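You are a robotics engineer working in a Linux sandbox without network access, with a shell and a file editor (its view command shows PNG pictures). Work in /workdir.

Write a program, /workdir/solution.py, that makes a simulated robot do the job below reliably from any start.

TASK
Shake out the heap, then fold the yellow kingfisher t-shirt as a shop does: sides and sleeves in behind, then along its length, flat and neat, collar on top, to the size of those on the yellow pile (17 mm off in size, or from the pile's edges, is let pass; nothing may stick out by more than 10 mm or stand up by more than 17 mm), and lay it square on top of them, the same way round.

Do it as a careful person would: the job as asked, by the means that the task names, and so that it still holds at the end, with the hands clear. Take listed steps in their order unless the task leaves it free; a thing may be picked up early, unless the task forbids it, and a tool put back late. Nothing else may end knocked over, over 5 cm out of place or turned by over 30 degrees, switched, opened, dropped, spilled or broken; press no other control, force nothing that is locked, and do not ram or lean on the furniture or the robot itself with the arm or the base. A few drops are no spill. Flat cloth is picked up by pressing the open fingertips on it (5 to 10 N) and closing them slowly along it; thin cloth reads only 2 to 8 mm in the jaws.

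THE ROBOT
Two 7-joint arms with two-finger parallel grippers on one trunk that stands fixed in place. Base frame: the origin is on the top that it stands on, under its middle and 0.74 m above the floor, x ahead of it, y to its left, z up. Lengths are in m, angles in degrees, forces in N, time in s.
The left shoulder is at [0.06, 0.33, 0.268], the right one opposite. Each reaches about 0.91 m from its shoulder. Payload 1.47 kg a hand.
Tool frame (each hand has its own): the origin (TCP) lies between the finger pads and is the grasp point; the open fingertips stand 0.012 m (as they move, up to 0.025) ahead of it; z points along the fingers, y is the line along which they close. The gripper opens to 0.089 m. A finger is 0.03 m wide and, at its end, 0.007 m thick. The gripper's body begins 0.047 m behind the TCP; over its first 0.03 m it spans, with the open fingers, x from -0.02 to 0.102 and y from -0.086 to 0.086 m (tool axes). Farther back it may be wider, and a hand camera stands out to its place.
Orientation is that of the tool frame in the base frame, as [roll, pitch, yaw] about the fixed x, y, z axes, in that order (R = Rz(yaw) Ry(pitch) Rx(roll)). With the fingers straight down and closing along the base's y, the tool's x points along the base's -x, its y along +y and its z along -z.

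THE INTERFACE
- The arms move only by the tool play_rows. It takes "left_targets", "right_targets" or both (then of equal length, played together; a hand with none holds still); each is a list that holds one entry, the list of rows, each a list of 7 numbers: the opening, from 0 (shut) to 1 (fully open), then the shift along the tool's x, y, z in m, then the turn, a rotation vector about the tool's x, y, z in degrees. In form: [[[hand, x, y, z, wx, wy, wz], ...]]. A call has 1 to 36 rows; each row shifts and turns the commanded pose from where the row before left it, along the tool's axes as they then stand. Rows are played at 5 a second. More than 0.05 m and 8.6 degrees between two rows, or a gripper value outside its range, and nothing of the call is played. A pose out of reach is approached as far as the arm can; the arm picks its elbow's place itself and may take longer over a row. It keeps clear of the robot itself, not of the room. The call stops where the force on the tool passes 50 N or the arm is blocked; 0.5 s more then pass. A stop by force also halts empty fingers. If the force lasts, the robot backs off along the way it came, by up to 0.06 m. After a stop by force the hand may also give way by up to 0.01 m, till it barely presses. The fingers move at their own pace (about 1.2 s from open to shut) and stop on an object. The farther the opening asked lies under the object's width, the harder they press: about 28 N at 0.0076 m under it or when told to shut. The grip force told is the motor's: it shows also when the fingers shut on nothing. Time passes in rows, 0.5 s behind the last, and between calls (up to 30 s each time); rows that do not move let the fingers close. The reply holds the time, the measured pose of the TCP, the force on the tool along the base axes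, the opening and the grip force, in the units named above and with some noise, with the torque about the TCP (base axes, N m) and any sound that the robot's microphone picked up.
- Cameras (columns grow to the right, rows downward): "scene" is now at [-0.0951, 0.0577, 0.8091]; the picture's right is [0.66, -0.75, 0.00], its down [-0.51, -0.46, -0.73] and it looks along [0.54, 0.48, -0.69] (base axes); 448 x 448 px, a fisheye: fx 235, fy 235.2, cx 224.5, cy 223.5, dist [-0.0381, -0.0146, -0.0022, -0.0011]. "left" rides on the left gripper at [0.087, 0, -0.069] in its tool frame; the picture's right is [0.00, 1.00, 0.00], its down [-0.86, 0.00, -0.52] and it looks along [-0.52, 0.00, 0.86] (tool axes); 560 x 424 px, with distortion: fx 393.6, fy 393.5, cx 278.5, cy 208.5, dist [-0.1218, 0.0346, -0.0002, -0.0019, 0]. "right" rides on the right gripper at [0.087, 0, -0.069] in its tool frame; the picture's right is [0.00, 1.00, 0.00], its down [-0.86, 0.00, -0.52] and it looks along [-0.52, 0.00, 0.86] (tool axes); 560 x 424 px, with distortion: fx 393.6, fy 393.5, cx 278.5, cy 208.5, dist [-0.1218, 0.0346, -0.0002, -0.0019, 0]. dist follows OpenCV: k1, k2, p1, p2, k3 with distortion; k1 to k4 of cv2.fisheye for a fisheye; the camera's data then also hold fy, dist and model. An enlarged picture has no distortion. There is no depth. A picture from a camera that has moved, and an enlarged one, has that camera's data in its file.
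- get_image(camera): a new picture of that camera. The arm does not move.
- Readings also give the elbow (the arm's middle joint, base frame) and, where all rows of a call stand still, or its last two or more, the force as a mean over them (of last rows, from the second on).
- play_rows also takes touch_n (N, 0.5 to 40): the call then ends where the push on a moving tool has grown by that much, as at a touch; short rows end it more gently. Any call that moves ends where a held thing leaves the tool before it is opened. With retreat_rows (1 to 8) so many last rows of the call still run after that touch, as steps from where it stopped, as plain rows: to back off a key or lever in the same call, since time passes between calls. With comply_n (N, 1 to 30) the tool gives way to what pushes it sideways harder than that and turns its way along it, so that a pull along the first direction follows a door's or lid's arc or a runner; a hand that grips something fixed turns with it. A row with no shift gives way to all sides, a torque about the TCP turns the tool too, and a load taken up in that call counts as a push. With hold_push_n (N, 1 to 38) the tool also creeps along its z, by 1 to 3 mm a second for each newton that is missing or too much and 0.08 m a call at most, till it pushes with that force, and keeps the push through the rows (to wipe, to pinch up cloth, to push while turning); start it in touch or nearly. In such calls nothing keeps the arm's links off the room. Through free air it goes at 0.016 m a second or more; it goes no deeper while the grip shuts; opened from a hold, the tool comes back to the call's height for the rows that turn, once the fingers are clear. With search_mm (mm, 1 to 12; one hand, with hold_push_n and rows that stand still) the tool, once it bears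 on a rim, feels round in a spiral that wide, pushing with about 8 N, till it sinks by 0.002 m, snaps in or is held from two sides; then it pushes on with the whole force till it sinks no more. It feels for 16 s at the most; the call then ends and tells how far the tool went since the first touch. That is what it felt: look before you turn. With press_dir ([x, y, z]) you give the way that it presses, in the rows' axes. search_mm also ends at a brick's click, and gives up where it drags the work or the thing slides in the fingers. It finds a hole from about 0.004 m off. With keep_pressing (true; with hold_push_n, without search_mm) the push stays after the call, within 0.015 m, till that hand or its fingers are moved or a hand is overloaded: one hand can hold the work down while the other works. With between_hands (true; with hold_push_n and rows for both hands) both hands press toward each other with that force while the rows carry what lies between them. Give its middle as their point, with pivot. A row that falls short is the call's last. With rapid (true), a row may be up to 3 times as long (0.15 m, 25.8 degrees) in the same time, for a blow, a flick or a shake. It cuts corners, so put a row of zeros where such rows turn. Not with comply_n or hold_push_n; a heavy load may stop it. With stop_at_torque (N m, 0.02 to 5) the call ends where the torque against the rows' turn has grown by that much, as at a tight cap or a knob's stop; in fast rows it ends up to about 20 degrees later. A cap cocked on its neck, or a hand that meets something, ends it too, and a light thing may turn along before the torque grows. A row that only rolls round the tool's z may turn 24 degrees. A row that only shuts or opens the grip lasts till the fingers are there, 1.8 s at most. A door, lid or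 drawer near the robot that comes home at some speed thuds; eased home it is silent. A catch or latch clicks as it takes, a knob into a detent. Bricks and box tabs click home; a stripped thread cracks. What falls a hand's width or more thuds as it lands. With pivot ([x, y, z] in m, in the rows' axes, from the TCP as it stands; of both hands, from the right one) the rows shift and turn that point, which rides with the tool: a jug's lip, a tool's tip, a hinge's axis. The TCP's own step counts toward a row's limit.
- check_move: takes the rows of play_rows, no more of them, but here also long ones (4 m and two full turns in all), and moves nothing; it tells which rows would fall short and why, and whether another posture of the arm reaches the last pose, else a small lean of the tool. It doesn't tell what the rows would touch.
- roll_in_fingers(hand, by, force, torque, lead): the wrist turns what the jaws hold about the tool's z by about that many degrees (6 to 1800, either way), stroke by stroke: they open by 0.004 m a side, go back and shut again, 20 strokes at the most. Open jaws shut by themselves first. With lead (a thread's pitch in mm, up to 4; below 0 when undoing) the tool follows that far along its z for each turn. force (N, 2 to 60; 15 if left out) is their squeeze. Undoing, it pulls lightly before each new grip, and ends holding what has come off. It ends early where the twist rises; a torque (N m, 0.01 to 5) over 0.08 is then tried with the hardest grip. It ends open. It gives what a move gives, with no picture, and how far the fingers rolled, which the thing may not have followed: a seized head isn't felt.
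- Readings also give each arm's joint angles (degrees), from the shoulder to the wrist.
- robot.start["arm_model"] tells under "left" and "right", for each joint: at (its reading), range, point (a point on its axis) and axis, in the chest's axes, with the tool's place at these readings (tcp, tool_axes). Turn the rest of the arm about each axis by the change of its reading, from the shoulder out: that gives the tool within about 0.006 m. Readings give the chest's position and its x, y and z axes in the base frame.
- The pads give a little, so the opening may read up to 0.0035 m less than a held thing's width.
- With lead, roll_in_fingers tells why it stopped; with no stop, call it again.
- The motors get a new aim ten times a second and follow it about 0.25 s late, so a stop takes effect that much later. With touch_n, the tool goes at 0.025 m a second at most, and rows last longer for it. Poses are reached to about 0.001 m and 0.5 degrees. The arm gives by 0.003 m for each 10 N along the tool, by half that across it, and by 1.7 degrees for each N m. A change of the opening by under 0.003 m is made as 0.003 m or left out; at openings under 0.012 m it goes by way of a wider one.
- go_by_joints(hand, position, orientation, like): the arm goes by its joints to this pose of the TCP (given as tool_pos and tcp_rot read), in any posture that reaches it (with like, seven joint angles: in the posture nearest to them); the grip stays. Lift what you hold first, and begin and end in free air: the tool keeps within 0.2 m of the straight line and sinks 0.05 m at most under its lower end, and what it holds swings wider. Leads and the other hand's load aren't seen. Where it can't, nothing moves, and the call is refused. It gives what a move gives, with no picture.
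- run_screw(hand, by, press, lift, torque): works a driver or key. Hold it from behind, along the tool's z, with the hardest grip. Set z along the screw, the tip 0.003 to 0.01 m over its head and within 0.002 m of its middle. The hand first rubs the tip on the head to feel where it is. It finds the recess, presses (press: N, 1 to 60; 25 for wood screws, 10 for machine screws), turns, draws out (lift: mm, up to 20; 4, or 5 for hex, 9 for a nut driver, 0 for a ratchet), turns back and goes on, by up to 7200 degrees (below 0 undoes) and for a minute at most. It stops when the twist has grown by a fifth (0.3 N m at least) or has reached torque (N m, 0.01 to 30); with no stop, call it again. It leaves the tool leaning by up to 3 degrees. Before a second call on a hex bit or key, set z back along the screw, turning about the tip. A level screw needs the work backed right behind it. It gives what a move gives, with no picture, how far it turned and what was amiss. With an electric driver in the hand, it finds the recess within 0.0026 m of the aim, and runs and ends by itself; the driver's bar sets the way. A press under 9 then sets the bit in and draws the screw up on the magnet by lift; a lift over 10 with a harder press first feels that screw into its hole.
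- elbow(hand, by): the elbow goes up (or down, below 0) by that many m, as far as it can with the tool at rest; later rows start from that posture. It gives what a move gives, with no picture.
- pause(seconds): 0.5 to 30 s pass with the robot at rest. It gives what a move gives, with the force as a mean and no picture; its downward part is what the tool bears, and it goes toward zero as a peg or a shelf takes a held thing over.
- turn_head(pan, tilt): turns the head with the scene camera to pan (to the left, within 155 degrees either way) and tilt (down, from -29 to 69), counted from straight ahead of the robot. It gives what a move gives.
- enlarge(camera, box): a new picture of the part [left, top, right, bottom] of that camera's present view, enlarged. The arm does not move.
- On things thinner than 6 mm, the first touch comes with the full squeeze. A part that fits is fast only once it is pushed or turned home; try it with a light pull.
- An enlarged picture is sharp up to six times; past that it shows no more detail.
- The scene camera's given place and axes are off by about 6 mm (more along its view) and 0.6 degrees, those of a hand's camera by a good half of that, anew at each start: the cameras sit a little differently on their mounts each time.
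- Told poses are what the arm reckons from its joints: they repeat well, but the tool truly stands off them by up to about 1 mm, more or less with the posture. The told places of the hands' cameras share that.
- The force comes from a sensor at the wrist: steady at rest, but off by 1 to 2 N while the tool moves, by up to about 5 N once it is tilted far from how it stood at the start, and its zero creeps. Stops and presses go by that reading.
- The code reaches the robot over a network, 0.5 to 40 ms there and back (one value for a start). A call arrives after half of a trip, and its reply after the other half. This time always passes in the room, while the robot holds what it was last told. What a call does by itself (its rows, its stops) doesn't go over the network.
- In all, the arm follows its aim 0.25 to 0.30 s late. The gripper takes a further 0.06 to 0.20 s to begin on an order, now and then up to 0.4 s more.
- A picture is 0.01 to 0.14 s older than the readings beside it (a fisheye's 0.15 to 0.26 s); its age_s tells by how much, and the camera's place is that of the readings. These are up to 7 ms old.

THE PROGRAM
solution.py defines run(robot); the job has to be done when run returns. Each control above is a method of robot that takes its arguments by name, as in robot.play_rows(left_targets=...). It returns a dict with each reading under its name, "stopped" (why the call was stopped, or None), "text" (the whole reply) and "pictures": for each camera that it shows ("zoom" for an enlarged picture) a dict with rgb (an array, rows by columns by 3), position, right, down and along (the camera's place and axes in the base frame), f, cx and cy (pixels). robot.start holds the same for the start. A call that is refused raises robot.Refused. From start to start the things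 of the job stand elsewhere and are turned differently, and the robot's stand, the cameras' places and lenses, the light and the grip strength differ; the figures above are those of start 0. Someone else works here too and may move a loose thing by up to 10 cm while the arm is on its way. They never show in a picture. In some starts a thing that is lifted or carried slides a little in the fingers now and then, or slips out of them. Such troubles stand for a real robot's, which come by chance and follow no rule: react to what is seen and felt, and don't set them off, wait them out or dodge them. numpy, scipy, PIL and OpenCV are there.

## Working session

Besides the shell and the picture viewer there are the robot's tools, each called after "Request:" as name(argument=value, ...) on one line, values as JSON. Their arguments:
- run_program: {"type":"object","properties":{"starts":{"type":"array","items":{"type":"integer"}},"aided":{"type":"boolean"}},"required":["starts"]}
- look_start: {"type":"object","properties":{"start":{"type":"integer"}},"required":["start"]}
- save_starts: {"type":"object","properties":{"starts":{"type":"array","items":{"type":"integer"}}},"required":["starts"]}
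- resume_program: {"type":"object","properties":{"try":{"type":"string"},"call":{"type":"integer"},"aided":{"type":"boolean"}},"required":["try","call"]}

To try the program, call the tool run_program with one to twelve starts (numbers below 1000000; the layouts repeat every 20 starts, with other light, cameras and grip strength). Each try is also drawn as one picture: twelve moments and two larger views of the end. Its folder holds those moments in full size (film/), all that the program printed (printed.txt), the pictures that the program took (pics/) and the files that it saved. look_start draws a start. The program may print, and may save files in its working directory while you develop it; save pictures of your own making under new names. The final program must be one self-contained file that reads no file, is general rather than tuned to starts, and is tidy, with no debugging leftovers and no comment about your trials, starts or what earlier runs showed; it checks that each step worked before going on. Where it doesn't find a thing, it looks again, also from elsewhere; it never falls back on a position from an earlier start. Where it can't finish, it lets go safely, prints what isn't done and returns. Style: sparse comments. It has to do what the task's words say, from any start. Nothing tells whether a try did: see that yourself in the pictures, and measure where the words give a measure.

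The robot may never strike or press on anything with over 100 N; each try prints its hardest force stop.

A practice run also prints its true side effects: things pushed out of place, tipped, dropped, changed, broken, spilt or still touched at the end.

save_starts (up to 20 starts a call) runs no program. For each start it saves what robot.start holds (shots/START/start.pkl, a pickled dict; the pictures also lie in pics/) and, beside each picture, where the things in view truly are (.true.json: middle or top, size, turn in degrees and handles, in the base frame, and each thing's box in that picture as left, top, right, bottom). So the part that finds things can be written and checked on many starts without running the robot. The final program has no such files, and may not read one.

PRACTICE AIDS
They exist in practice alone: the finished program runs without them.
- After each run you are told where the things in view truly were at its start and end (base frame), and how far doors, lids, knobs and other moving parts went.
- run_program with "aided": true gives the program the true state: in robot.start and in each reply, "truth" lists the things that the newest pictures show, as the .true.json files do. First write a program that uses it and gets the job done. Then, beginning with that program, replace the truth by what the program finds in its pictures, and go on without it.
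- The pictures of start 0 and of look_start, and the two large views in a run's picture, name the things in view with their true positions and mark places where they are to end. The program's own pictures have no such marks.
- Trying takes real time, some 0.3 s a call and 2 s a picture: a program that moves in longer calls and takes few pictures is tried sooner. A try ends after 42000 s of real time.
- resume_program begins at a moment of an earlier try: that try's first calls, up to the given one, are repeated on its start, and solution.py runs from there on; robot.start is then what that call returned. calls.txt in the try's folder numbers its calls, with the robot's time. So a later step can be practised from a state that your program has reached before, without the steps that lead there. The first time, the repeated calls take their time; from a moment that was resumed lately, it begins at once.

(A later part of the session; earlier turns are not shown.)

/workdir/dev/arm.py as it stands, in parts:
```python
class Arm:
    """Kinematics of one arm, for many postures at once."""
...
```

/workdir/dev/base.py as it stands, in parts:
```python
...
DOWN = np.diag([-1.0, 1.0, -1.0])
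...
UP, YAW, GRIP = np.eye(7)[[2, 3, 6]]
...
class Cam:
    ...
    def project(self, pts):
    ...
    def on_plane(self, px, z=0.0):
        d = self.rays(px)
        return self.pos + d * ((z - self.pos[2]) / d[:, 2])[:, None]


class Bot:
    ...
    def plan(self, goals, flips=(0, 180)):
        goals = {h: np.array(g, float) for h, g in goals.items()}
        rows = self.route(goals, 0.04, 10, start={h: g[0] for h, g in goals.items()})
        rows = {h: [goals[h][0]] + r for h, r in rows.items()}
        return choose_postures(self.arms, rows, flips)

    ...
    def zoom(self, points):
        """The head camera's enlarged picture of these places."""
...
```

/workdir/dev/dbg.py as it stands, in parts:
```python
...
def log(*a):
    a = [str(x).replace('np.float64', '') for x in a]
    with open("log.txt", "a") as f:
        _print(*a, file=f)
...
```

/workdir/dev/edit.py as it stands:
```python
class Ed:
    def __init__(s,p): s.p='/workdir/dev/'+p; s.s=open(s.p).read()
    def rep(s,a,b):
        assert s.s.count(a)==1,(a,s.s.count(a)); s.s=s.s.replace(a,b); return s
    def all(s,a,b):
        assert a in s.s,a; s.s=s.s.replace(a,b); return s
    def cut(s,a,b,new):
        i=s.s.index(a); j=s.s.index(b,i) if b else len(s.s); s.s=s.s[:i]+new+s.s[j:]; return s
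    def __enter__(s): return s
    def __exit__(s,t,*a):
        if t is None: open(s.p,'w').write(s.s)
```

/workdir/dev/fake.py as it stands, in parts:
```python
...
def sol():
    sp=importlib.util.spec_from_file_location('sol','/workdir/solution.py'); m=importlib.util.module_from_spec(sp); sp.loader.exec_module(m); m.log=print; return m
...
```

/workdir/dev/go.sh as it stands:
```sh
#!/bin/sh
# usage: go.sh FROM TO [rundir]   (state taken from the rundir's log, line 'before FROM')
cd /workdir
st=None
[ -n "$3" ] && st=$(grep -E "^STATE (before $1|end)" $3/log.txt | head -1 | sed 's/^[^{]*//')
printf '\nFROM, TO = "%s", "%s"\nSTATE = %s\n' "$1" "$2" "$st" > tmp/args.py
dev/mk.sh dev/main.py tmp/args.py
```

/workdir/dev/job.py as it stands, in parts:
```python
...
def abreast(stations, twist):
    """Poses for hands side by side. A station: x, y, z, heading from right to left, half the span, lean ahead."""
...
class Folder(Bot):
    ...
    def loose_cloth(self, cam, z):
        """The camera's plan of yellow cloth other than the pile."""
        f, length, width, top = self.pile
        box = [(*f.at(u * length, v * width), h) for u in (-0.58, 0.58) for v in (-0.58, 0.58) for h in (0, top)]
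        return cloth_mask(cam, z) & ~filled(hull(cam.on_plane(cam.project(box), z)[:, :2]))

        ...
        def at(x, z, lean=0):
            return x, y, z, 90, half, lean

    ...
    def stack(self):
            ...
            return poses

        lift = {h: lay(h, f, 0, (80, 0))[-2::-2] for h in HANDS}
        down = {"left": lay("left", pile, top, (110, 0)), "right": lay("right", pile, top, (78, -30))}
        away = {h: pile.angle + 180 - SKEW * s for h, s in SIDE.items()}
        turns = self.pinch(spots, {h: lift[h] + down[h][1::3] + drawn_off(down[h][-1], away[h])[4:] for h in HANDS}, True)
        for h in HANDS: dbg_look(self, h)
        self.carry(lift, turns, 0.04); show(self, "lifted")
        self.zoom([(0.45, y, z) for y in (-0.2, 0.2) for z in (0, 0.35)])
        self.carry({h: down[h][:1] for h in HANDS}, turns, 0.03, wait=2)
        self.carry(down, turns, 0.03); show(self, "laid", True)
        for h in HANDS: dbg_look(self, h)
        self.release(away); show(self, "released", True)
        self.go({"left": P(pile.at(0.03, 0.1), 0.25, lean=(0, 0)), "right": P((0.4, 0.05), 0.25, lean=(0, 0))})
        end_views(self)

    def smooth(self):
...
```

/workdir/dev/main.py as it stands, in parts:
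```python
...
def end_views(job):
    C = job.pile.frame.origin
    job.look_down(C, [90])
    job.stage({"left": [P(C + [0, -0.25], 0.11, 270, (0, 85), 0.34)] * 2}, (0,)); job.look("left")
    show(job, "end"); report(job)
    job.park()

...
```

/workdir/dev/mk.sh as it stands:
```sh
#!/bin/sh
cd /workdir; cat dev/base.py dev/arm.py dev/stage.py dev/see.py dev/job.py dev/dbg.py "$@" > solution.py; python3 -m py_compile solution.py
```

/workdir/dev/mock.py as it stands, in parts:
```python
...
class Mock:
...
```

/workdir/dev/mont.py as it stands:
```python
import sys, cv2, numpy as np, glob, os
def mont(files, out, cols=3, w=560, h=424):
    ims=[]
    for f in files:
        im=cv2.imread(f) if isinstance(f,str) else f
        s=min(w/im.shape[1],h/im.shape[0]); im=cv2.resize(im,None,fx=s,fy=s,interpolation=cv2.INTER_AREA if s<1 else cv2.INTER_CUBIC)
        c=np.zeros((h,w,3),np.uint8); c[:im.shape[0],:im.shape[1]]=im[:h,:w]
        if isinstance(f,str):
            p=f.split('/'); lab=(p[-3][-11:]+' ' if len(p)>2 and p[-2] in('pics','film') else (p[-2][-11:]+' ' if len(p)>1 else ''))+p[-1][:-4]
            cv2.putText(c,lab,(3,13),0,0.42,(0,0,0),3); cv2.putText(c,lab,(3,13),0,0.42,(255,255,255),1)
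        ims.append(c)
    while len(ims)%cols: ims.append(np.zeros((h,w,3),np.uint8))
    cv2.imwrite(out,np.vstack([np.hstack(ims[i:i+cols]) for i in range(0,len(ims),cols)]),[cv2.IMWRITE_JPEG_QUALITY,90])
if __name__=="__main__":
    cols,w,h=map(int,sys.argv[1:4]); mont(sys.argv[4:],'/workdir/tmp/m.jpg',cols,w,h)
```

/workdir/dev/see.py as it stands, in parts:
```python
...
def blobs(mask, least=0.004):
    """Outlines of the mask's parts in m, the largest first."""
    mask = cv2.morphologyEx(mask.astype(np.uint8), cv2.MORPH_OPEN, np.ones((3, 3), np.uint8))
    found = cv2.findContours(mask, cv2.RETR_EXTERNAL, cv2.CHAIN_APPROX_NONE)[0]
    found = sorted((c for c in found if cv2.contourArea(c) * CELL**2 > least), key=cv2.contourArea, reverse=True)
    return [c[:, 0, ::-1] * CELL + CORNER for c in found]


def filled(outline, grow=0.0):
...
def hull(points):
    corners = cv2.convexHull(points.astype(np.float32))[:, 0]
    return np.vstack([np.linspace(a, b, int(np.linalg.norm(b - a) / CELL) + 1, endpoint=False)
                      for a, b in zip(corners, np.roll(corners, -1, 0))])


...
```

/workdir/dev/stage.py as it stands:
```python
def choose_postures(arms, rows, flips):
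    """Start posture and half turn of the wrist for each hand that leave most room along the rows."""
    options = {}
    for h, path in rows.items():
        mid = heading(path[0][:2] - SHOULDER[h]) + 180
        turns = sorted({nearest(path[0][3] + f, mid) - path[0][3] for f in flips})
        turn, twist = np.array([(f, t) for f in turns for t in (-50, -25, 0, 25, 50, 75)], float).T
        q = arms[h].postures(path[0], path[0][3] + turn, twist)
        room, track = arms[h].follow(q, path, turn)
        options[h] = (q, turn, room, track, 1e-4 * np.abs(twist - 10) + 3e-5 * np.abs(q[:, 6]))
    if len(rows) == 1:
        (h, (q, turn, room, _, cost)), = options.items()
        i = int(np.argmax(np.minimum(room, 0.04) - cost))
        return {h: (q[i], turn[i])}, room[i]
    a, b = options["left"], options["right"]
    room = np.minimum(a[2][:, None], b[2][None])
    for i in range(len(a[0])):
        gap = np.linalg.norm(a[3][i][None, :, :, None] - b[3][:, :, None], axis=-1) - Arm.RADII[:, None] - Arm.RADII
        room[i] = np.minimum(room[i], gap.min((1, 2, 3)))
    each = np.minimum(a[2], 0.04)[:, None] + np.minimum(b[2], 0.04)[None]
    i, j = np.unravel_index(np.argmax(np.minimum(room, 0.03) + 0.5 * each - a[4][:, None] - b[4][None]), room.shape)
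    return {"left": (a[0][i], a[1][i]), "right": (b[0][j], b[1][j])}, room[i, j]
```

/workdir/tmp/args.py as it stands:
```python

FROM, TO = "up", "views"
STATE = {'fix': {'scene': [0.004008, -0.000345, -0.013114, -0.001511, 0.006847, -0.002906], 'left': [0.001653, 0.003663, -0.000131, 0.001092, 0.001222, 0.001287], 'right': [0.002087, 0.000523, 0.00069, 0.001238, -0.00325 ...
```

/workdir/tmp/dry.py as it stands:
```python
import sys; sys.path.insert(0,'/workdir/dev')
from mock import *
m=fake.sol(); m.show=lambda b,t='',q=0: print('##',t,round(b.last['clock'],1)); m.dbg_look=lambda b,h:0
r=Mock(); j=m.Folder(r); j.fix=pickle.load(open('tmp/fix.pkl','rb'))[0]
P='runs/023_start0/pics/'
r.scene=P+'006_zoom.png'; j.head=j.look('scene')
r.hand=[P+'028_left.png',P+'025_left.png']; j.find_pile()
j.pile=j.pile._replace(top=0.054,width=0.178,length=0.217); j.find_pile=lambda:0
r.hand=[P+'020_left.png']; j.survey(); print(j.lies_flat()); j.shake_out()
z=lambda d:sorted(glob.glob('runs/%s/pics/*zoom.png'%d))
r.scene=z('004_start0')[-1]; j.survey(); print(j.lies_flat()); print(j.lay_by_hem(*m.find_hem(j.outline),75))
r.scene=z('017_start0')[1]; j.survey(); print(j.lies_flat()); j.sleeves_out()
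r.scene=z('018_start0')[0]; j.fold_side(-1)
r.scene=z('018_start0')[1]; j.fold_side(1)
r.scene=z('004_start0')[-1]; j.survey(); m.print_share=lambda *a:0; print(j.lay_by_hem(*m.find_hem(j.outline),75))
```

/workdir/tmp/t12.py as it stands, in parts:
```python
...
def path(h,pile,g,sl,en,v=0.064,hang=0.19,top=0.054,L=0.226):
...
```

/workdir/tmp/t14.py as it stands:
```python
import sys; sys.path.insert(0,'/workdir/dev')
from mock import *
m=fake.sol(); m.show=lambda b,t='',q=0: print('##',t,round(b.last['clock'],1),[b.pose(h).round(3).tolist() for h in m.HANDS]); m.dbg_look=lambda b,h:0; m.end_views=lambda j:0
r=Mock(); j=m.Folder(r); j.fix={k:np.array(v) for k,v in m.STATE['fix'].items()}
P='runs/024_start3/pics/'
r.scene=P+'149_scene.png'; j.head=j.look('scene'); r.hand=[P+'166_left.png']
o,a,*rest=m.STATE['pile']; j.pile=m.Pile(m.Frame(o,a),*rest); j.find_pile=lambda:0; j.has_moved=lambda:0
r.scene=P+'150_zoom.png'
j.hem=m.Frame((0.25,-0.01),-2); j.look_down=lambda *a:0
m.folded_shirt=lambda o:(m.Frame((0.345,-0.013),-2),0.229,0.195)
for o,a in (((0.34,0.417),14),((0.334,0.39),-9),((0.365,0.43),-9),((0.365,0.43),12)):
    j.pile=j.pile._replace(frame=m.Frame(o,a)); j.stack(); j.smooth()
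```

```bash
cd /workdir && cat dev/mk.sh; python - <<'EOF'
import sys; sys.path.insert(0,'dev')
from edit import Ed
with Ed('stage.py') as e:
    e.cut('    room = np.minimum(a[2][:, None], b[2][None])',None,'''    gap = np.array([(np.linalg.norm(track[None, :, :, None] - b[3][:, :, None], axis=-1)
                     - Arm.RADII[:, None] - Arm.RADII).min((1, 2, 3)) for track in a[3]])
    rooms = np.array(np.broadcast_arrays(a[2][:, None], b[2][None], gap))
    score = np.minimum(rooms.min(0), 0.03) + 0.5 * np.minimum(rooms, 0.04).sum(0) - a[4][:, None] - b[4][None]
    i, j = np.unravel_index(np.argmax(score), score.shape)
    log("   rooms", rooms[:, i, j].round(3))
    return {"left": (a[0][i], a[1][i]), "right": (b[0][j], b[1][j])}, rooms[:, i, j].min()
''')
EOF
dev/go.sh up views runs/024_start3;  python tmp/t14.py 2>&1 | grep -E "room|REFUSED|Error|ELBOW|Upset|!" | cut -c1-200
```

```text
#!/bin/sh
cd /workdir; cat dev/base.py dev/arm.py dev/stage.py dev/see.py dev/job.py dev/dbg.py "$@" > solution.py; python3 -m py_compile solution.py
   rooms [0.011 0.011 0.049]
stage room 0.011 {'left': ([51.0, -31.0, 0.0, 159.0, 0.0, 52.0, 121.0], np.float64(180.0)), 'right': ([50.0, -36.0, 0.0, 162.0, -0.0, 54.0, 124.0], np.float64(-180.0))}
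stage room 0.027 {'left': ([-27.0, -35.0, 0.0, 150.0, -7.0, 78.0, -11.0], np.float64(0.0))}
   rooms [ 0.011  0.011 -0.   ]
stage room -0.000 {'left': ([51.0, -31.0, 0.0, 159.0, 0.0, 52.0, 121.0], np.float64(180.0)), 'right': ([50.0, -36.0, 0.0, 162.0, -0.0, 54.0, -56.0], np.float64(0.0))}
stage room 0.020 {'left': ([-55.0, -34.0, 25.0, 147.0, 5.0, 77.0, -46.0], np.float64(0.0))}
   rooms [0.016 0.011 0.011]
stage room 0.011 {'left': ([75.0, -33.0, -25.0, 158.0, -17.0, 54.0, 134.0], np.float64(180.0)), 'right': ([50.0, -36.0, 0.0, 162.0, -0.0, 54.0, -56.0], np.float64(0.0))}
stage room 0.031 {'left': ([-30.0, -20.0, 0.0, 139.0, -8.0, 74.0, -36.0], np.float64(0.0))}
   rooms [0.016 0.011 0.052]
stage room 0.011 {'left': ([75.0, -33.0, -25.0, 158.0, -17.0, 54.0, 134.0], np.float64(180.0)), 'right': ([50.0, -36.0, 0.0, 162.0, -0.0, 54.0, 124.0], np.float64(-180.0))}
stage room 0.037 {'left': ([-28.0, -28.0, 0.0, 145.0, -7.0, 76.0, -13.0], np.float64(0.0))}
```

```bash
cd /workdir && python - <<'EOF'
import sys; sys.path.insert(0,'dev')
from edit import Ed
with Ed('job.py') as e:
    e.rep('''        self.zoom([(0.45, y, z) for y in (-0.2, 0.2) for z in (0, 0.35)])
''','''        sheet = [(*f.at(length / 2, v), z) for v in (-0.13, 0.13) for z in (0.03, 0.32)]
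        cam = self.zoom(sheet + [(*f.at(-length / 2, v), 0) for v in (-0.13, 0.13)])
        if blobs(self.loose_cloth(cam, 0) & ~filled(hull(cam.on_plane(cam.project(sheet))[:, :2]), 0.01), 0.001):
            log("LAYERS?")
''')
    e.rep('''        end_views(self)
''','''        end_views(self)  #DBG
''')
EOF
dev/go.sh spread views; python tmp/dry.py 2>&1 | grep -E "REFUSED|Error|ELBOW|Upset|!" | cut -c1-200
```

```text
(no output)
```

Request:
run_program(starts=[0,1,5], aided=true)

```text
start 0: the program ran to its end; ended at 121 s after 82 calls; force stops 0; side effects: none; picture: runs/030_start0/film.png
truly, at the start (base frame, m): yellow kingfisher t-shirt middle [0.281, 0.093, 0.032], its own corners (two of the hem, then the upper outer ends) [[0.285, 0.014, 0.001], [0.276, 0.086, 0.001], [0.379, 0.142, 0.001], [0.204, 0.038, 0.001]], the middle of its top edge [0.303, 0.177, 0.005], 21% lying open; folded yellow t-shirt middle [0.368, 0.393, 0.043], turned 86.0 degrees; folded yellow t-shirt middle [0.358, 0.394, 0.022], turned 84.0 degrees; shirt ware board middle [0.363, 0.389, 0.006], turned 85.0 degrees
truly, at the end (base frame, m): yellow kingfisher t-shirt middle [0.31, -0.018, 0.006], its own corners (two of the hem, then the upper outer ends) [[0.1, -0.145, 0.009], [0.109, 0.127, 0.016], [0.384, 0.145, 0.001], [0.359, -0.168, 0.008]], the middle of its top edge [0.508, -0.021, 0.002], 88% lying open

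start 1: the program ran to its end; ended at 481 s after 274 calls; force stops 0; side effects: none; picture: runs/030_start1/film.png
truly, at the start (base frame, m): yellow kingfisher t-shirt middle [0.299, 0.087, 0.032], its own corners (two of the hem, then the upper outer ends) [[0.295, 0.166, 0.001], [0.304, 0.094, 0.001], [0.201, 0.038, 0.001], [0.376, 0.142, 0.001]], the middle of its top edge [0.277, 0.003, 0.005], 20% lying open; folded yellow t-shirt middle [0.341, 0.427, 0.043], turned 96.0 degrees; folded yellow t-shirt middle [0.329, 0.418, 0.022], turned 94.0 degrees; shirt ware board middle [0.337, 0.422, 0.006], turned 95.0 degrees
truly, at the end (base frame, m): yellow kingfisher t-shirt middle [0.359, 0.42, 0.067], its own corners (two of the hem, then the upper outer ends) [[0.269, 0.401, 0.059], [0.245, 0.434, 0.062], [0.419, 0.424, 0.064], [0.377, 0.412, 0.07]], the middle of its top edge [0.237, 0.432, 0.064], 27% lying open; folded yellow t-shirt middle [0.341, 0.427, 0.043], turned 96.0 degrees; folded yellow t-shirt middle [0.329, 0.418, 0.022], turned 94.0 degrees; shirt ware board middle [0.337, 0.422, 0.006], turned 95.0 degrees

start 5: the program ran to its end; ended at 224 s after 140 calls; force stops 1, the hardest at 55 N; side effects: none; picture: runs/030_start5/film.png
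truly, at the start (base frame, m): yellow kingfisher t-shirt middle [0.299, 0.087, 0.032], its own corners (two of the hem, then the upper outer ends) [[0.295, 0.166, 0.001], [0.304, 0.094, 0.001], [0.201, 0.038, 0.001], [0.376, 0.142, 0.001]], the middle of its top edge [0.277, 0.003, 0.005], 20% lying open; folded yellow t-shirt middle [0.339, 0.43, 0.043], turned 95.0 degrees; folded yellow t-shirt middle [0.327, 0.422, 0.022], turned 92.0 degrees; shirt ware board middle [0.334, 0.424, 0.006], turned 94.0 degrees
truly, at the end (base frame, m): yellow kingfisher t-shirt middle [0.332, -0.012, 0.004], its own corners (two of the hem, then the upper outer ends) [[0.117, -0.174, 0.009], [0.098, 0.124, 0.008], [0.435, 0.23, 0.007], [0.438, -0.234, 0.008]], the middle of its top edge [0.532, -0.001, 0.002], 94% lying open
```

```bash
cd /workdir; for s in 0 5; do echo "=== $s"; grep -v "^STATE" runs/030_start$s/log.txt | grep -vE "^    [lr] |rooms|^stage room 0.0[1-9]|^    T|^(left|right)_|chest|head pan|joints allow" | cut -c1-200; done
```

```text
=== 0
stage room 0.100 {'right': ([8.0, -22.0, 0.0, 117.0, 20.0, 82.0, -84.0], (0.0))}
calibration 1167 median mm 0.14 [-1.5  0.2 -0.2 -0.1  0.1  0.4  0.8  0.2  0.  -0.9  0.2  0.3 -0.1 -0.7
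 -1.8 -0.2  0.6  0.4]
height 0.048 0.9951471904527524
pile [0.3666 0.3928] -3.8 [0.2204 0.1791 0.048 ]
[{'name': 'folded yellow t-shirt', 'centre': [0.358, 0.394, 0.022], 'size': [0.189, 0.229, 0.021], 'yaw': 84.0, 'tilt': 0, 'foot_top_z': [0.01, 0.034]}]
## survey t=35.8 real=37 
hem misfit 0.3
hem misfit 0.3
## pressed t=49.0 real=59 
## shut t=51.4 real=107 
## stretched t=62.6 real=329 
## survey t=75.9 real=505 
hem misfit 0.28
flat? [ 0.2705 -0.03  ] -9.2 0.3394 [0.2374 0.2638]
hem misfit 0.28
## pressed t=84.0 real=534 
## shut t=86.4 real=596 
print share 0.014760789287942798
## hem laid t=94.8 real=775 
## survey t=103.3 real=822 
hem misfit 0.3
hem misfit 0.3
stage room -0.026 {'left': ([25.0, 1.0, 0.0, 130.0, 0.0, 49.0, -9.0], (0.0)), 'right': ([53.0, -37.0, 0.0, 163.0, -0.0, 54.0, 90.0], (0.0))}
## pressed t=117.0 real=837 
## shut t=117.8 real=847 
UPSET in spread the cloth slipped out of the fingers
## upset t=121.3 real=863 
=== 5
stage room 0.100 {'right': ([8.0, -22.0, 0.0, 117.0, 20.0, 82.0, -84.0], (0.0))}
calibration 1174 median mm 0.16 [-1.6 -0.   1.7 -1.1  0.7  1.  -0.1 -0.8  0.1  0.3 -0.9 -0.6 -0.1  0.9
  0.3  0.6 -0.1 -0.4]
height 0.049 0.9912421234848194
pile [0.3395 0.4269] 4.8 [0.2189 0.1797 0.049 ]
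[{'name': 'folded yellow t-shirt', 'centre': [0.327, 0.422, 0.022], 'size': [0.189, 0.229, 0.021], 'yaw': 92.0, 'tilt': 0, 'foot_top_z': [0.01, 0.034]}]
## survey t=35.8 real=37 
hem misfit 0.3
hem misfit 0.3
## pressed t=48.2 real=59 
## shut t=50.5 real=105 
## stretched t=61.4 real=323 
## survey t=76.8 real=497 
hem misfit 0.3
hem misfit 0.3
stage room 0.100 {'left': ([36.0, -16.0, 0.0, 114.0, 17.0, 71.0, -58.0], (0.0))}
stage room -0.004 {'left': ([23.0, -7.0, 0.0, 138.0, 0.0, 49.0, 4.0], (0.0)), 'right': ([93.0, -74.0, -50.0, 165.0, -48.0, 84.0, -62.0], (180.0))}
## pressed t=88.9 real=522 
## shut t=91.2 real=587 
## stretched t=96.2 real=737 
## survey t=111.0 real=935 
hem misfit 0.3
hem misfit 0.3
stage room 0.100 {'left': ([34.0, -11.0, 0.0, 109.0, 17.0, 71.0, -60.0], (0.0))}
## pressed t=125.2 real=964 
## shut t=127.6 real=1008 
## stretched t=132.6 real=1092 
## survey t=147.7 real=1240 
hem misfit 0.1
hem misfit 0.1
## pressed t=157.1 real=1264 
## shut t=159.5 real=1305 
print share 0.0
## hem laid t=168.4 real=1425 
## survey t=178.1 real=1449 
hem misfit 0.13
hem misfit 0.13
stage room 0.006 {'left': ([28.0, -41.0, 25.0, 162.0, 19.0, 57.0, 38.0], (-180.0)), 'right': ([47.0, 35.0, 0.0, 81.0, -0.0, 64.0, 46.0], (0.0))}
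## pressed t=185.1 real=1465 
## shut t=187.5 real=1494 
print share 0.011555216840544186
## hem laid t=196.6 real=1643 
## survey t=207.7 real=1689 
hem misfit 0.11
flat? [ 0.1053 -0.0235] 3.8 0.3051 [0.4423 0.4309]
hem misfit 0.11
stage room -0.017 {'left': ([30.0, -37.0, 25.0, 160.0, 18.0, 55.0, 134.0], (0.0)), 'right': ([105.0, -56.0, -50.0, 160.0, -42.0, 70.0, -6.0], (180.00000000000003))}
## pressed t=218.4 real=1702 
STOPPED clock: 219.7
right hand out of reach, approached as far as the arm can: row 1 (row 1: joint 4 at its end (1 is at the shoulder); short by 0.02 m and 1.0 degrees)
stops so far: 1, the hardest at 55 N
stopped in row 2 (left hand): the force on the tool passed its limit at 55 N (the readings are from after the stop); the commanded pose is now the measured one
## shut t=220.4 real=1721 
UPSET in spread the cloth slipped out of the fingers
## upset t=224.2 real=1732 
```

```bash
cd /workdir && python dev/mont.py 6 320 320 runs/030_start0/pics/*zoom.png; ls runs/030_start0/pics/*zoom.png | wc -l
```

```text
9
```

View /workdir/tmp/m.jpg

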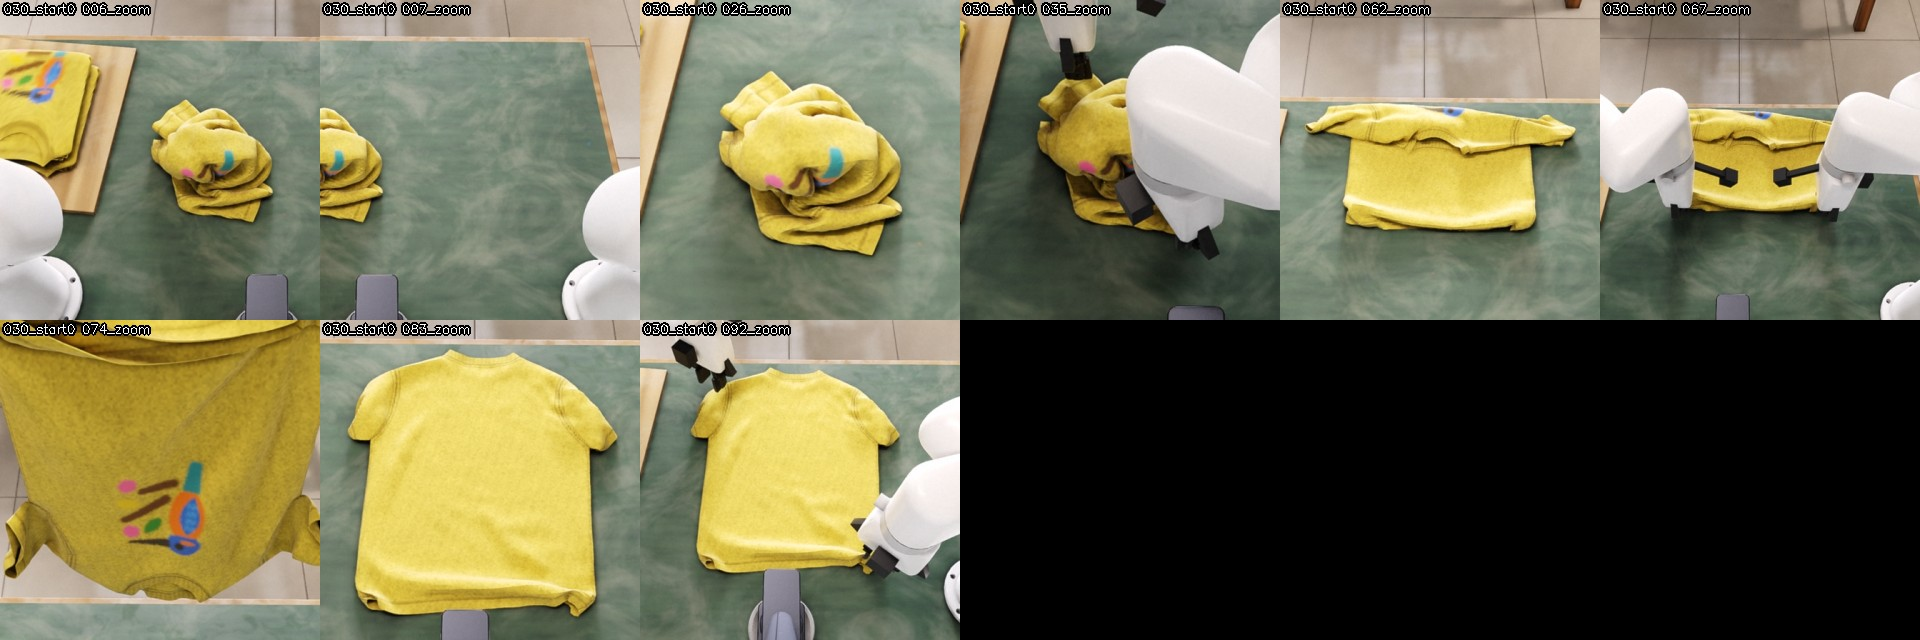

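```bash
cd /workdir && python dev/mont.py 7 280 280 $(ls runs/030_start5/pics/*zoom.png | tail -n +3); cp tmp/m.jpg tmp/m5.jpg;  python dev/mont.py 8 245 245 $(ls runs/030_start1/pics/*zoom.png | tail -n +3); grep -v "^STATE" runs/030_start1/log.txt | grep -vE "^    [lr] |rooms|^stage room 0.(0[1-9]|1)|^    T|^(left|right)_|chest|head pan|joints allow|pressed|shut" | cut -c1-260
```

```text
calibration 1206 median mm 0.17 [ 1.2 -0.  -1.5  0.6  0.   0.2 -0.2 -0.3  0.6  1.   0.4 -1.7 -0.4  0.1
  2.9 -0.6  0.6 -1. ]
height 0.044 0.9963268946731229
pile [0.3413 0.4249] 6.1 [0.2202 0.1808 0.044 ]
[{'name': 'folded yellow t-shirt', 'centre': [0.329, 0.418, 0.022], 'size': [0.189, 0.229, 0.021], 'yaw': 94.0, 'tilt': 0, 'foot_top_z': [0.01, 0.034]}]
## survey t=35.2 real=36 
hem misfit 0.3
hem misfit 0.3
## stretched t=61.9 real=345 
## survey t=77.0 real=518 
hem misfit 0.3
hem misfit 0.3
stage room 0.002 {'left': ([22.0, -4.0, 0.0, 135.0, -0.0, 49.0, -2.0], (0.0)), 'right': ([93.0, -73.0, -50.0, 165.0, -47.0, 83.0, -56.0], (180.0))}
## stretched t=97.2 real=745 
## survey t=114.5 real=947 
hem misfit 0.3
hem misfit 0.3
## stretched t=135.1 real=1097 
## survey t=151.9 real=1248 
hem misfit 0.23
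flat? [ 0.2625 -0.0491] 3.1 0.3191 [0.2948 0.2738]
hem misfit 0.23
print share 0.0
## hem laid t=172.6 real=1420 
## survey t=181.8 real=1444 
hem misfit 0.11
hem misfit 0.11
stage room 0.006 {'left': ([28.0, -41.0, 25.0, 162.0, 19.0, 57.0, 39.0], (-180.0)), 'right': ([48.0, 36.0, 0.0, 79.0, -0.0, 65.0, 46.0], (0.0))}
print share 0.012811191102827474
## hem laid t=201.9 real=1640 
## survey t=211.4 real=1677 
hem misfit 0.13
flat? [ 0.0959 -0.0055] -1.2 0.3131 [0.4432 0.4371]
sleeves {'left': (0.23376679143494636), 'right': (0.18995586277603937)}
## survey t=235.4 real=1797 
sleeves {'left': (0.23416884363258444), 'right': (0.19184155394580915)}
## survey t=259.7 real=1912 
sleeves {'left': (0.23822273376352568), 'right': (0.2130248951915908)}
## patted t=273.4 real=1970 
## survey t=278.4 real=1975 
side -1 [ 0.0964 -0.0049] -0.8 0.3134 0.4389 line [ 0.1251 -0.0977] [ 0.4651 -0.1025]
   cuff [ 0.3067 -0.2158] hem [ 0.0279 -0.1449]
## folded t=292.1 real=2075 
## patted t=307.0 real=2170 
## survey t=313.5 real=2178 
side 1 [0.0977 0.0258] -1.5 0.2539 0.4416 line [0.1293 0.0861] [0.4691 0.0757]
   cuff [0.3278 0.2138] hem [0.018  0.1081]
## folded t=328.9 real=2285 
## patted t=344.8 real=2384 
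## survey t=351.6 real=2392 
strip [ 0.0996 -0.0111] -0.6 0.188 0.4398 [(0.02, (0.0913), (-0.087)), (0.1, (0.0921), (-0.0931)), (0.2, (0.0942), (-0.0939)), (0.3, (0.093), (-0.0955)), (0.35, (0.0967), (-0.0964)), (0.4, (0.095), (-0.0934))]
held {'left': array([0.4088072 , 0.07529956]), 'right': array([ 0.40142852, -0.07156764])} 0.04
## drawn t=366.5 real=2466 
## half t=368.9 real=2490 
hem now [ 0.24495186 -0.00934711] -0.6423647784413831 [array([0.24605715, 0.08016526]), array([ 0.24384657, -0.09885949])]
## collar folded t=371.8 real=2518 
## survey t=383.8 real=2546 
before crease [array([ 0.2289, -0.0118]), (0.1846), (0.2145)]
## patted t=395.8 real=2602 
height 0.044 0.8647101209812735
pile [0.3409 0.425 ] 6.3 [0.221  0.1805 0.044 ]
## survey t=405.2 real=2612 
package [ 0.3347 -0.0091] 2.9 0.1885 0.2184 hem [-0.08962015  0.00418616]
stage room 0.007 {'left': ([54.0, -32.0, 0.0, 159.0, 0.0, 52.0, 128.0], (180.0)), 'right': ([48.0, -36.0, 0.0, 162.0, -0.0, 54.0, 117.0], (-180.0))}
## lifted t=427.7 real=2784 
## laid t=435.3 real=2933 
## released t=438.1 real=2993 
## end t=455.9 real=3011 
REPORT pile [0.341, 0.427, 0.043] 96.0 corners [[106.0, -104.0], [104.0, 84.0], [-84.0, 80.0], [-90.0, -80.0]] neck [-98.  16.] own [[-72.0, -17.0], [-94.0, 22.0], [79.0, -9.0], [36.0, -17.0]] top 0.094 centre [19. -7.] 0.067
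## patted t=467.4 real=3081 
## end t=476.5 real=3090 
REPORT pile [0.341, 0.427, 0.043] 96.0 corners [[106.0, -105.0], [103.0, 82.0], [-86.0, 78.0], [-93.0, -85.0]] neck [-103.   16.] own [[-74.0, -18.0], [-95.0, 17.0], [77.0, -11.0], [34.0, -19.0]] top 0.094 centre [17. -9.] 0.067
```

View /workdir/tmp/m5.jpg

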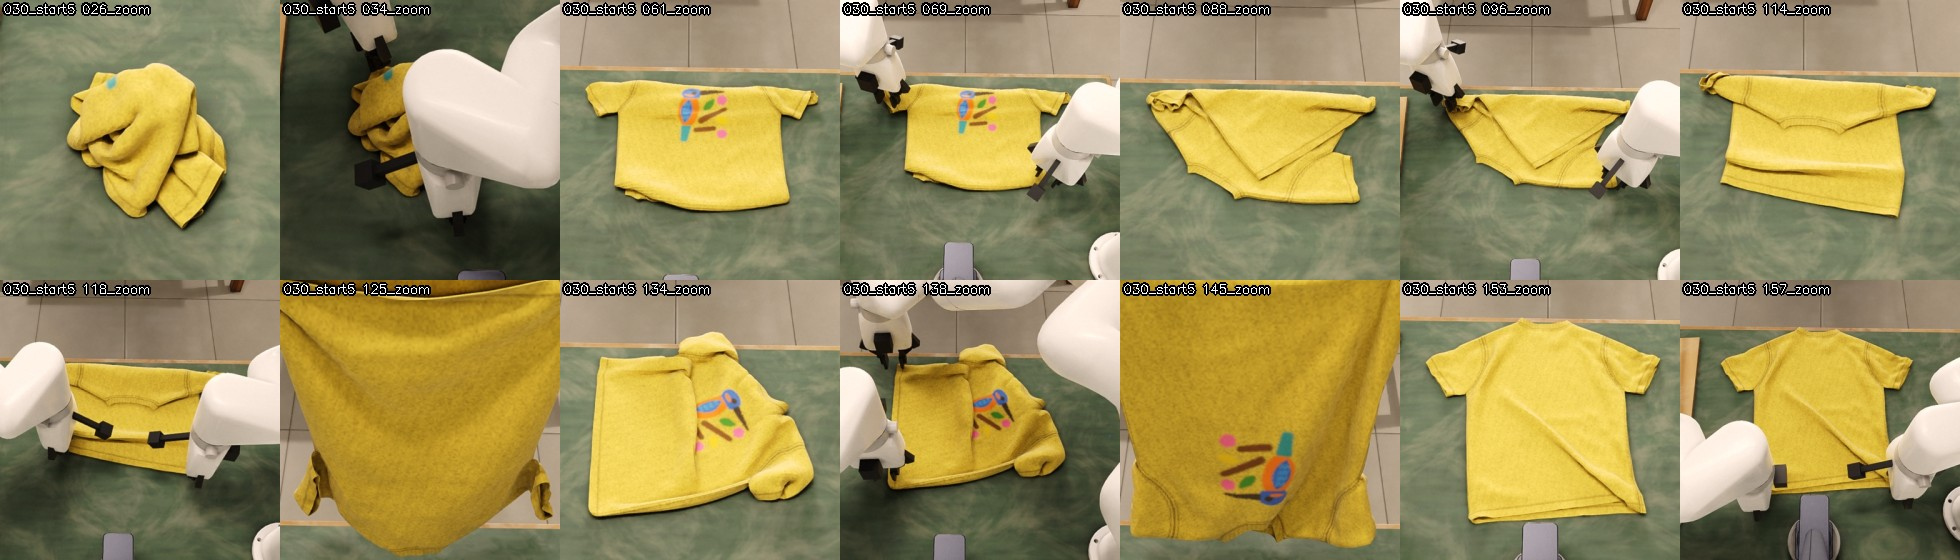

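View /workdir/tmp/m.jpg

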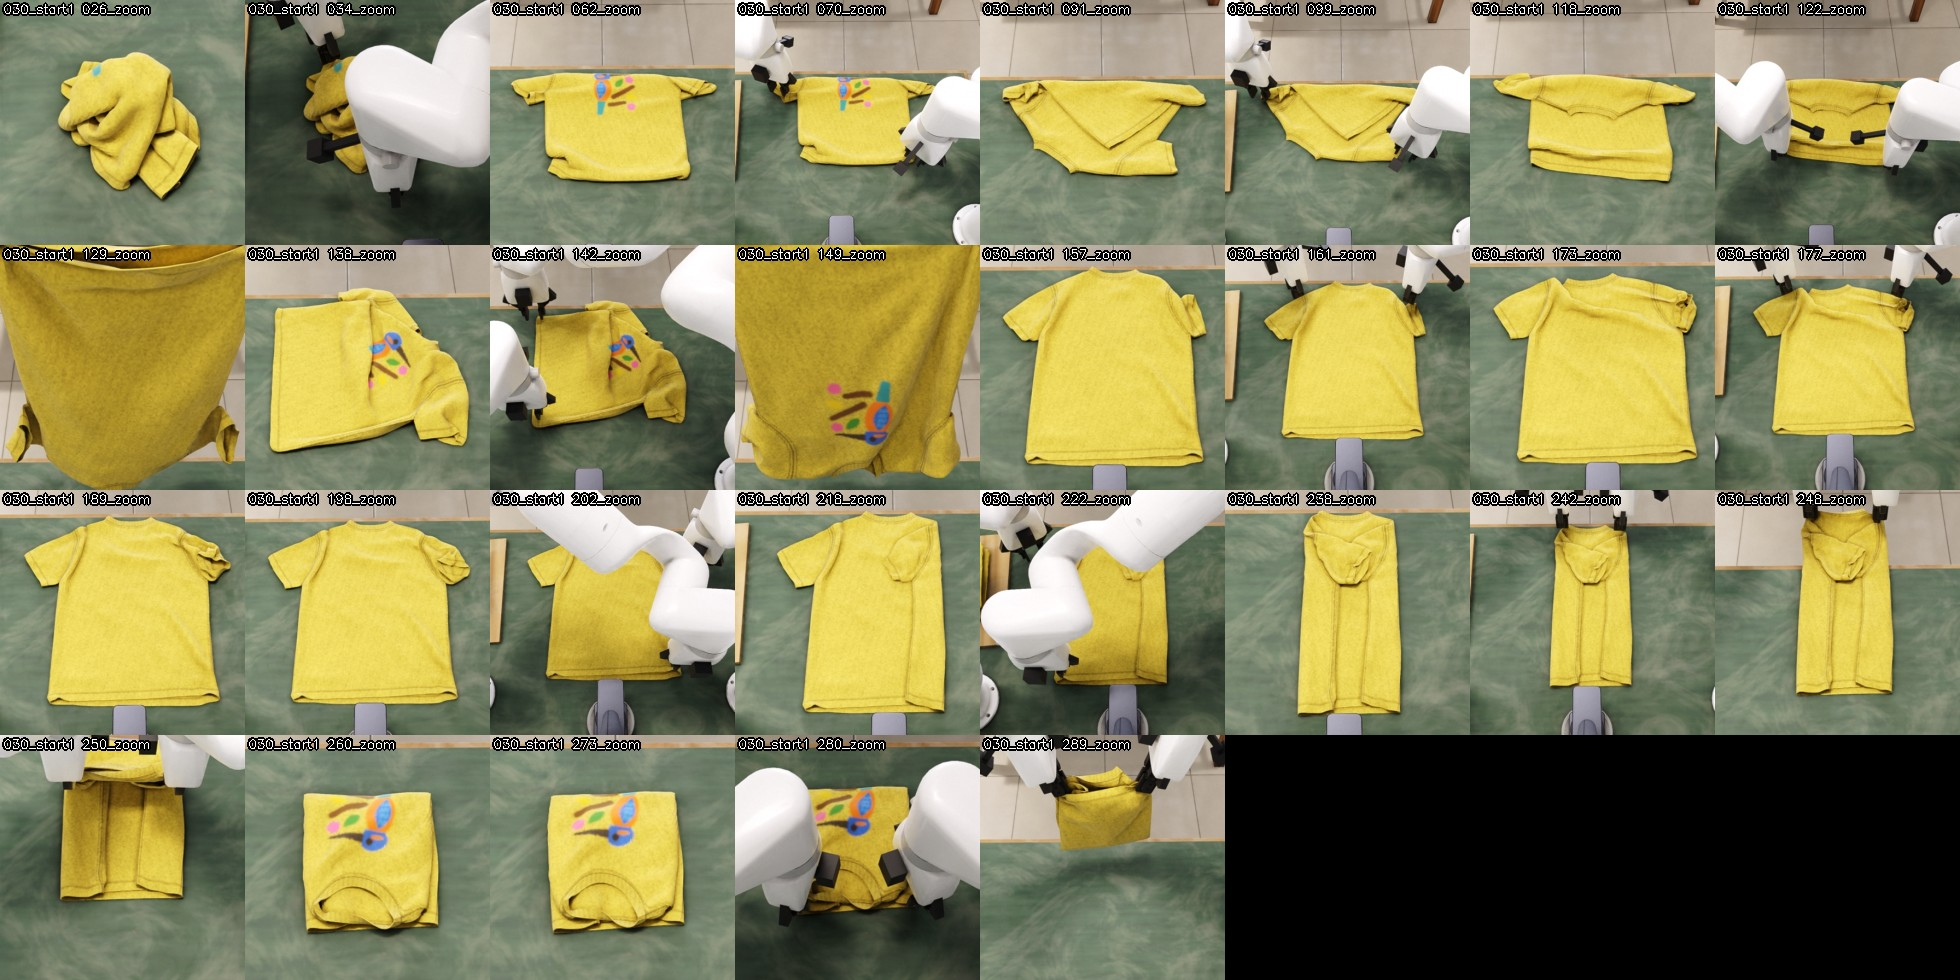

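```bash
cd /workdir
cat > tmp/t17.py <<'EOF'
import sys; sys.path.insert(0,'/workdir/dev')
from mock import *
m=fake.sol(); m.log=lambda *a:0; r=Mock(); j=m.Folder(r)
def rooms(g):
    out=[]
    m.log=lambda *a: out.append(a[1]) if 'rooms' in a[0] else 0
    ch,room=j.plan(g); return out[-1], {h:(q.round().tolist(),float(t)) for h,(q,t) in ch.items()}
print('cuff')
for y,x,lean in ((-0.02,0.24,-25),(-0.02,0.24,-35),(-0.02,0.22,-35),(0,0.22,-35),(-0.02,0.26,-25)):
    st=[(0.29,0.09,0.12,31,0.11,0),(0.42,y,0.5,90,0.235,0),(0.58,y,0.42,90,0.235,10),(0.58,y,0.3,90,0.235,10),(0.4,y,0.2,90,0.235,-10),(x,y,0.21,90,0.235,lean),(x,y,0.04,90,0.235,lean)]
    print(y,x,lean,rooms(m.abreast(st,0)))
print('aside')
for x,y,z,a,lean in ((0.34,-0.1,0.47,0,30),(0.34,-0.1,0.47,0,40),(0.34,-0.12,0.45,10,35),(0.33,-0.12,0.45,0,40),(0.33,-0.15,0.45,0,45),(0.33,-0.05,0.47,0,30),(0.33,-0.15,0.42,5,40)):
    st=[(0.46,-0.01,0.08,90,0.14,0),(0.45,-0.012,0.5,90,0.14,10),(x,y,z,a,0.14,lean),(x,y+0.02,0.33,0,0.14,lean*0.7),(0.34,y+0.08,0.2,0,0.14,15),(0.34,0.06,0.09,0,0.14,5),(0.34,0.13,0.042,0,0.14,0)]
    print(x,y,z,a,lean,rooms(m.abreast(st,90)))
EOF
python tmp/t17.py
```

```text
cuff
-0.02 0.24 -25 (array([0.033, 0.034, 0.095]), {'left': ([30.0, -9.0, 0.0, 146.0, 0.0, 43.0, -29.0], 0.0), 'right': ([95.0, -7.0, -25.0, 143.0, -4.0, 43.0, -48.0], 180.0)})
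-0.02 0.24 -35 (array([0.027, 0.048, 0.095]), {'left': ([30.0, -9.0, 0.0, 146.0, 0.0, 43.0, -29.0], 0.0), 'right': ([95.0, -7.0, -25.0, 143.0, -4.0, 43.0, -48.0], 180.0)})
-0.02 0.22 -35 (array([0.027, 0.041, 0.095]), {'left': ([30.0, -9.0, 0.0, 146.0, 0.0, 43.0, -29.0], 0.0), 'right': ([95.0, -7.0, -25.0, 143.0, -4.0, 43.0, -48.0], 180.0)})
0 0.22 -35 (array([0.027, 0.041, 0.095]), {'left': ([30.0, -9.0, 0.0, 146.0, 0.0, 43.0, -29.0], 0.0), 'right': ([95.0, -7.0, -25.0, 143.0, -4.0, 43.0, -48.0], 180.0)})
-0.02 0.26 -25 (array([0.04 , 0.041, 0.095]), {'left': ([30.0, -9.0, 0.0, 146.0, 0.0, 43.0, -29.0], 0.0), 'right': ([95.0, -7.0, -25.0, 143.0, -4.0, 43.0, -48.0], 180.0)})
aside
0.34 -0.1 0.47 0 30 (array([0.045, 0.048, 0.051]), {'left': ([2.0, 10.0, 25.0, 133.0, -7.0, 38.0, -58.0], -180.0), 'right': ([24.0, 8.0, 0.0, 135.0, -0.0, 38.0, -66.0], 180.0)})
0.34 -0.1 0.47 0 40 (array([0.039, 0.04 , 0.049]), {'left': ([2.0, 10.0, 25.0, 133.0, -7.0, 38.0, -58.0], -180.0), 'right': ([24.0, 8.0, 0.0, 135.0, -0.0, 38.0, -66.0], 180.0)})
0.34 -0.12 0.45 10 35 (array([0.046, 0.052, 0.052]), {'left': ([2.0, 10.0, 25.0, 133.0, -7.0, 38.0, -58.0], -180.0), 'right': ([49.0, 9.0, -25.0, 134.0, 6.0, 38.0, -70.0], 180.0)})
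0.33 -0.12 0.45 0 40 (array([0.044, 0.056, 0.051]), {'left': ([2.0, 10.0, 25.0, 133.0, -7.0, 38.0, -58.0], -180.0), 'right': ([49.0, 9.0, -25.0, 134.0, 6.0, 38.0, -70.0], 180.0)})
0.33 -0.15 0.45 0 45 (array([0.042, 0.053, 0.051]), {'left': ([2.0, 10.0, 25.0, 133.0, -7.0, 38.0, -58.0], -180.0), 'right': ([49.0, 9.0, -25.0, 134.0, 6.0, 38.0, -70.0], 180.0)})
0.33 -0.05 0.47 0 30 (array([0.091, 0.04 , 0.051]), {'left': ([-46.0, 34.0, 75.0, 130.0, -44.0, 50.0, -32.0], -180.0), 'right': ([24.0, 8.0, 0.0, 135.0, -0.0, 38.0, -66.0], 180.0)})
0.33 -0.15 0.42 5 40 (array([0.044, 0.049, 0.051]), {'left': ([2.0, 10.0, 25.0, 133.0, -7.0, 38.0, -58.0], -180.0), 'right': ([49.0, 9.0, -25.0, 134.0, 6.0, 38.0, -70.0], 180.0)})
```

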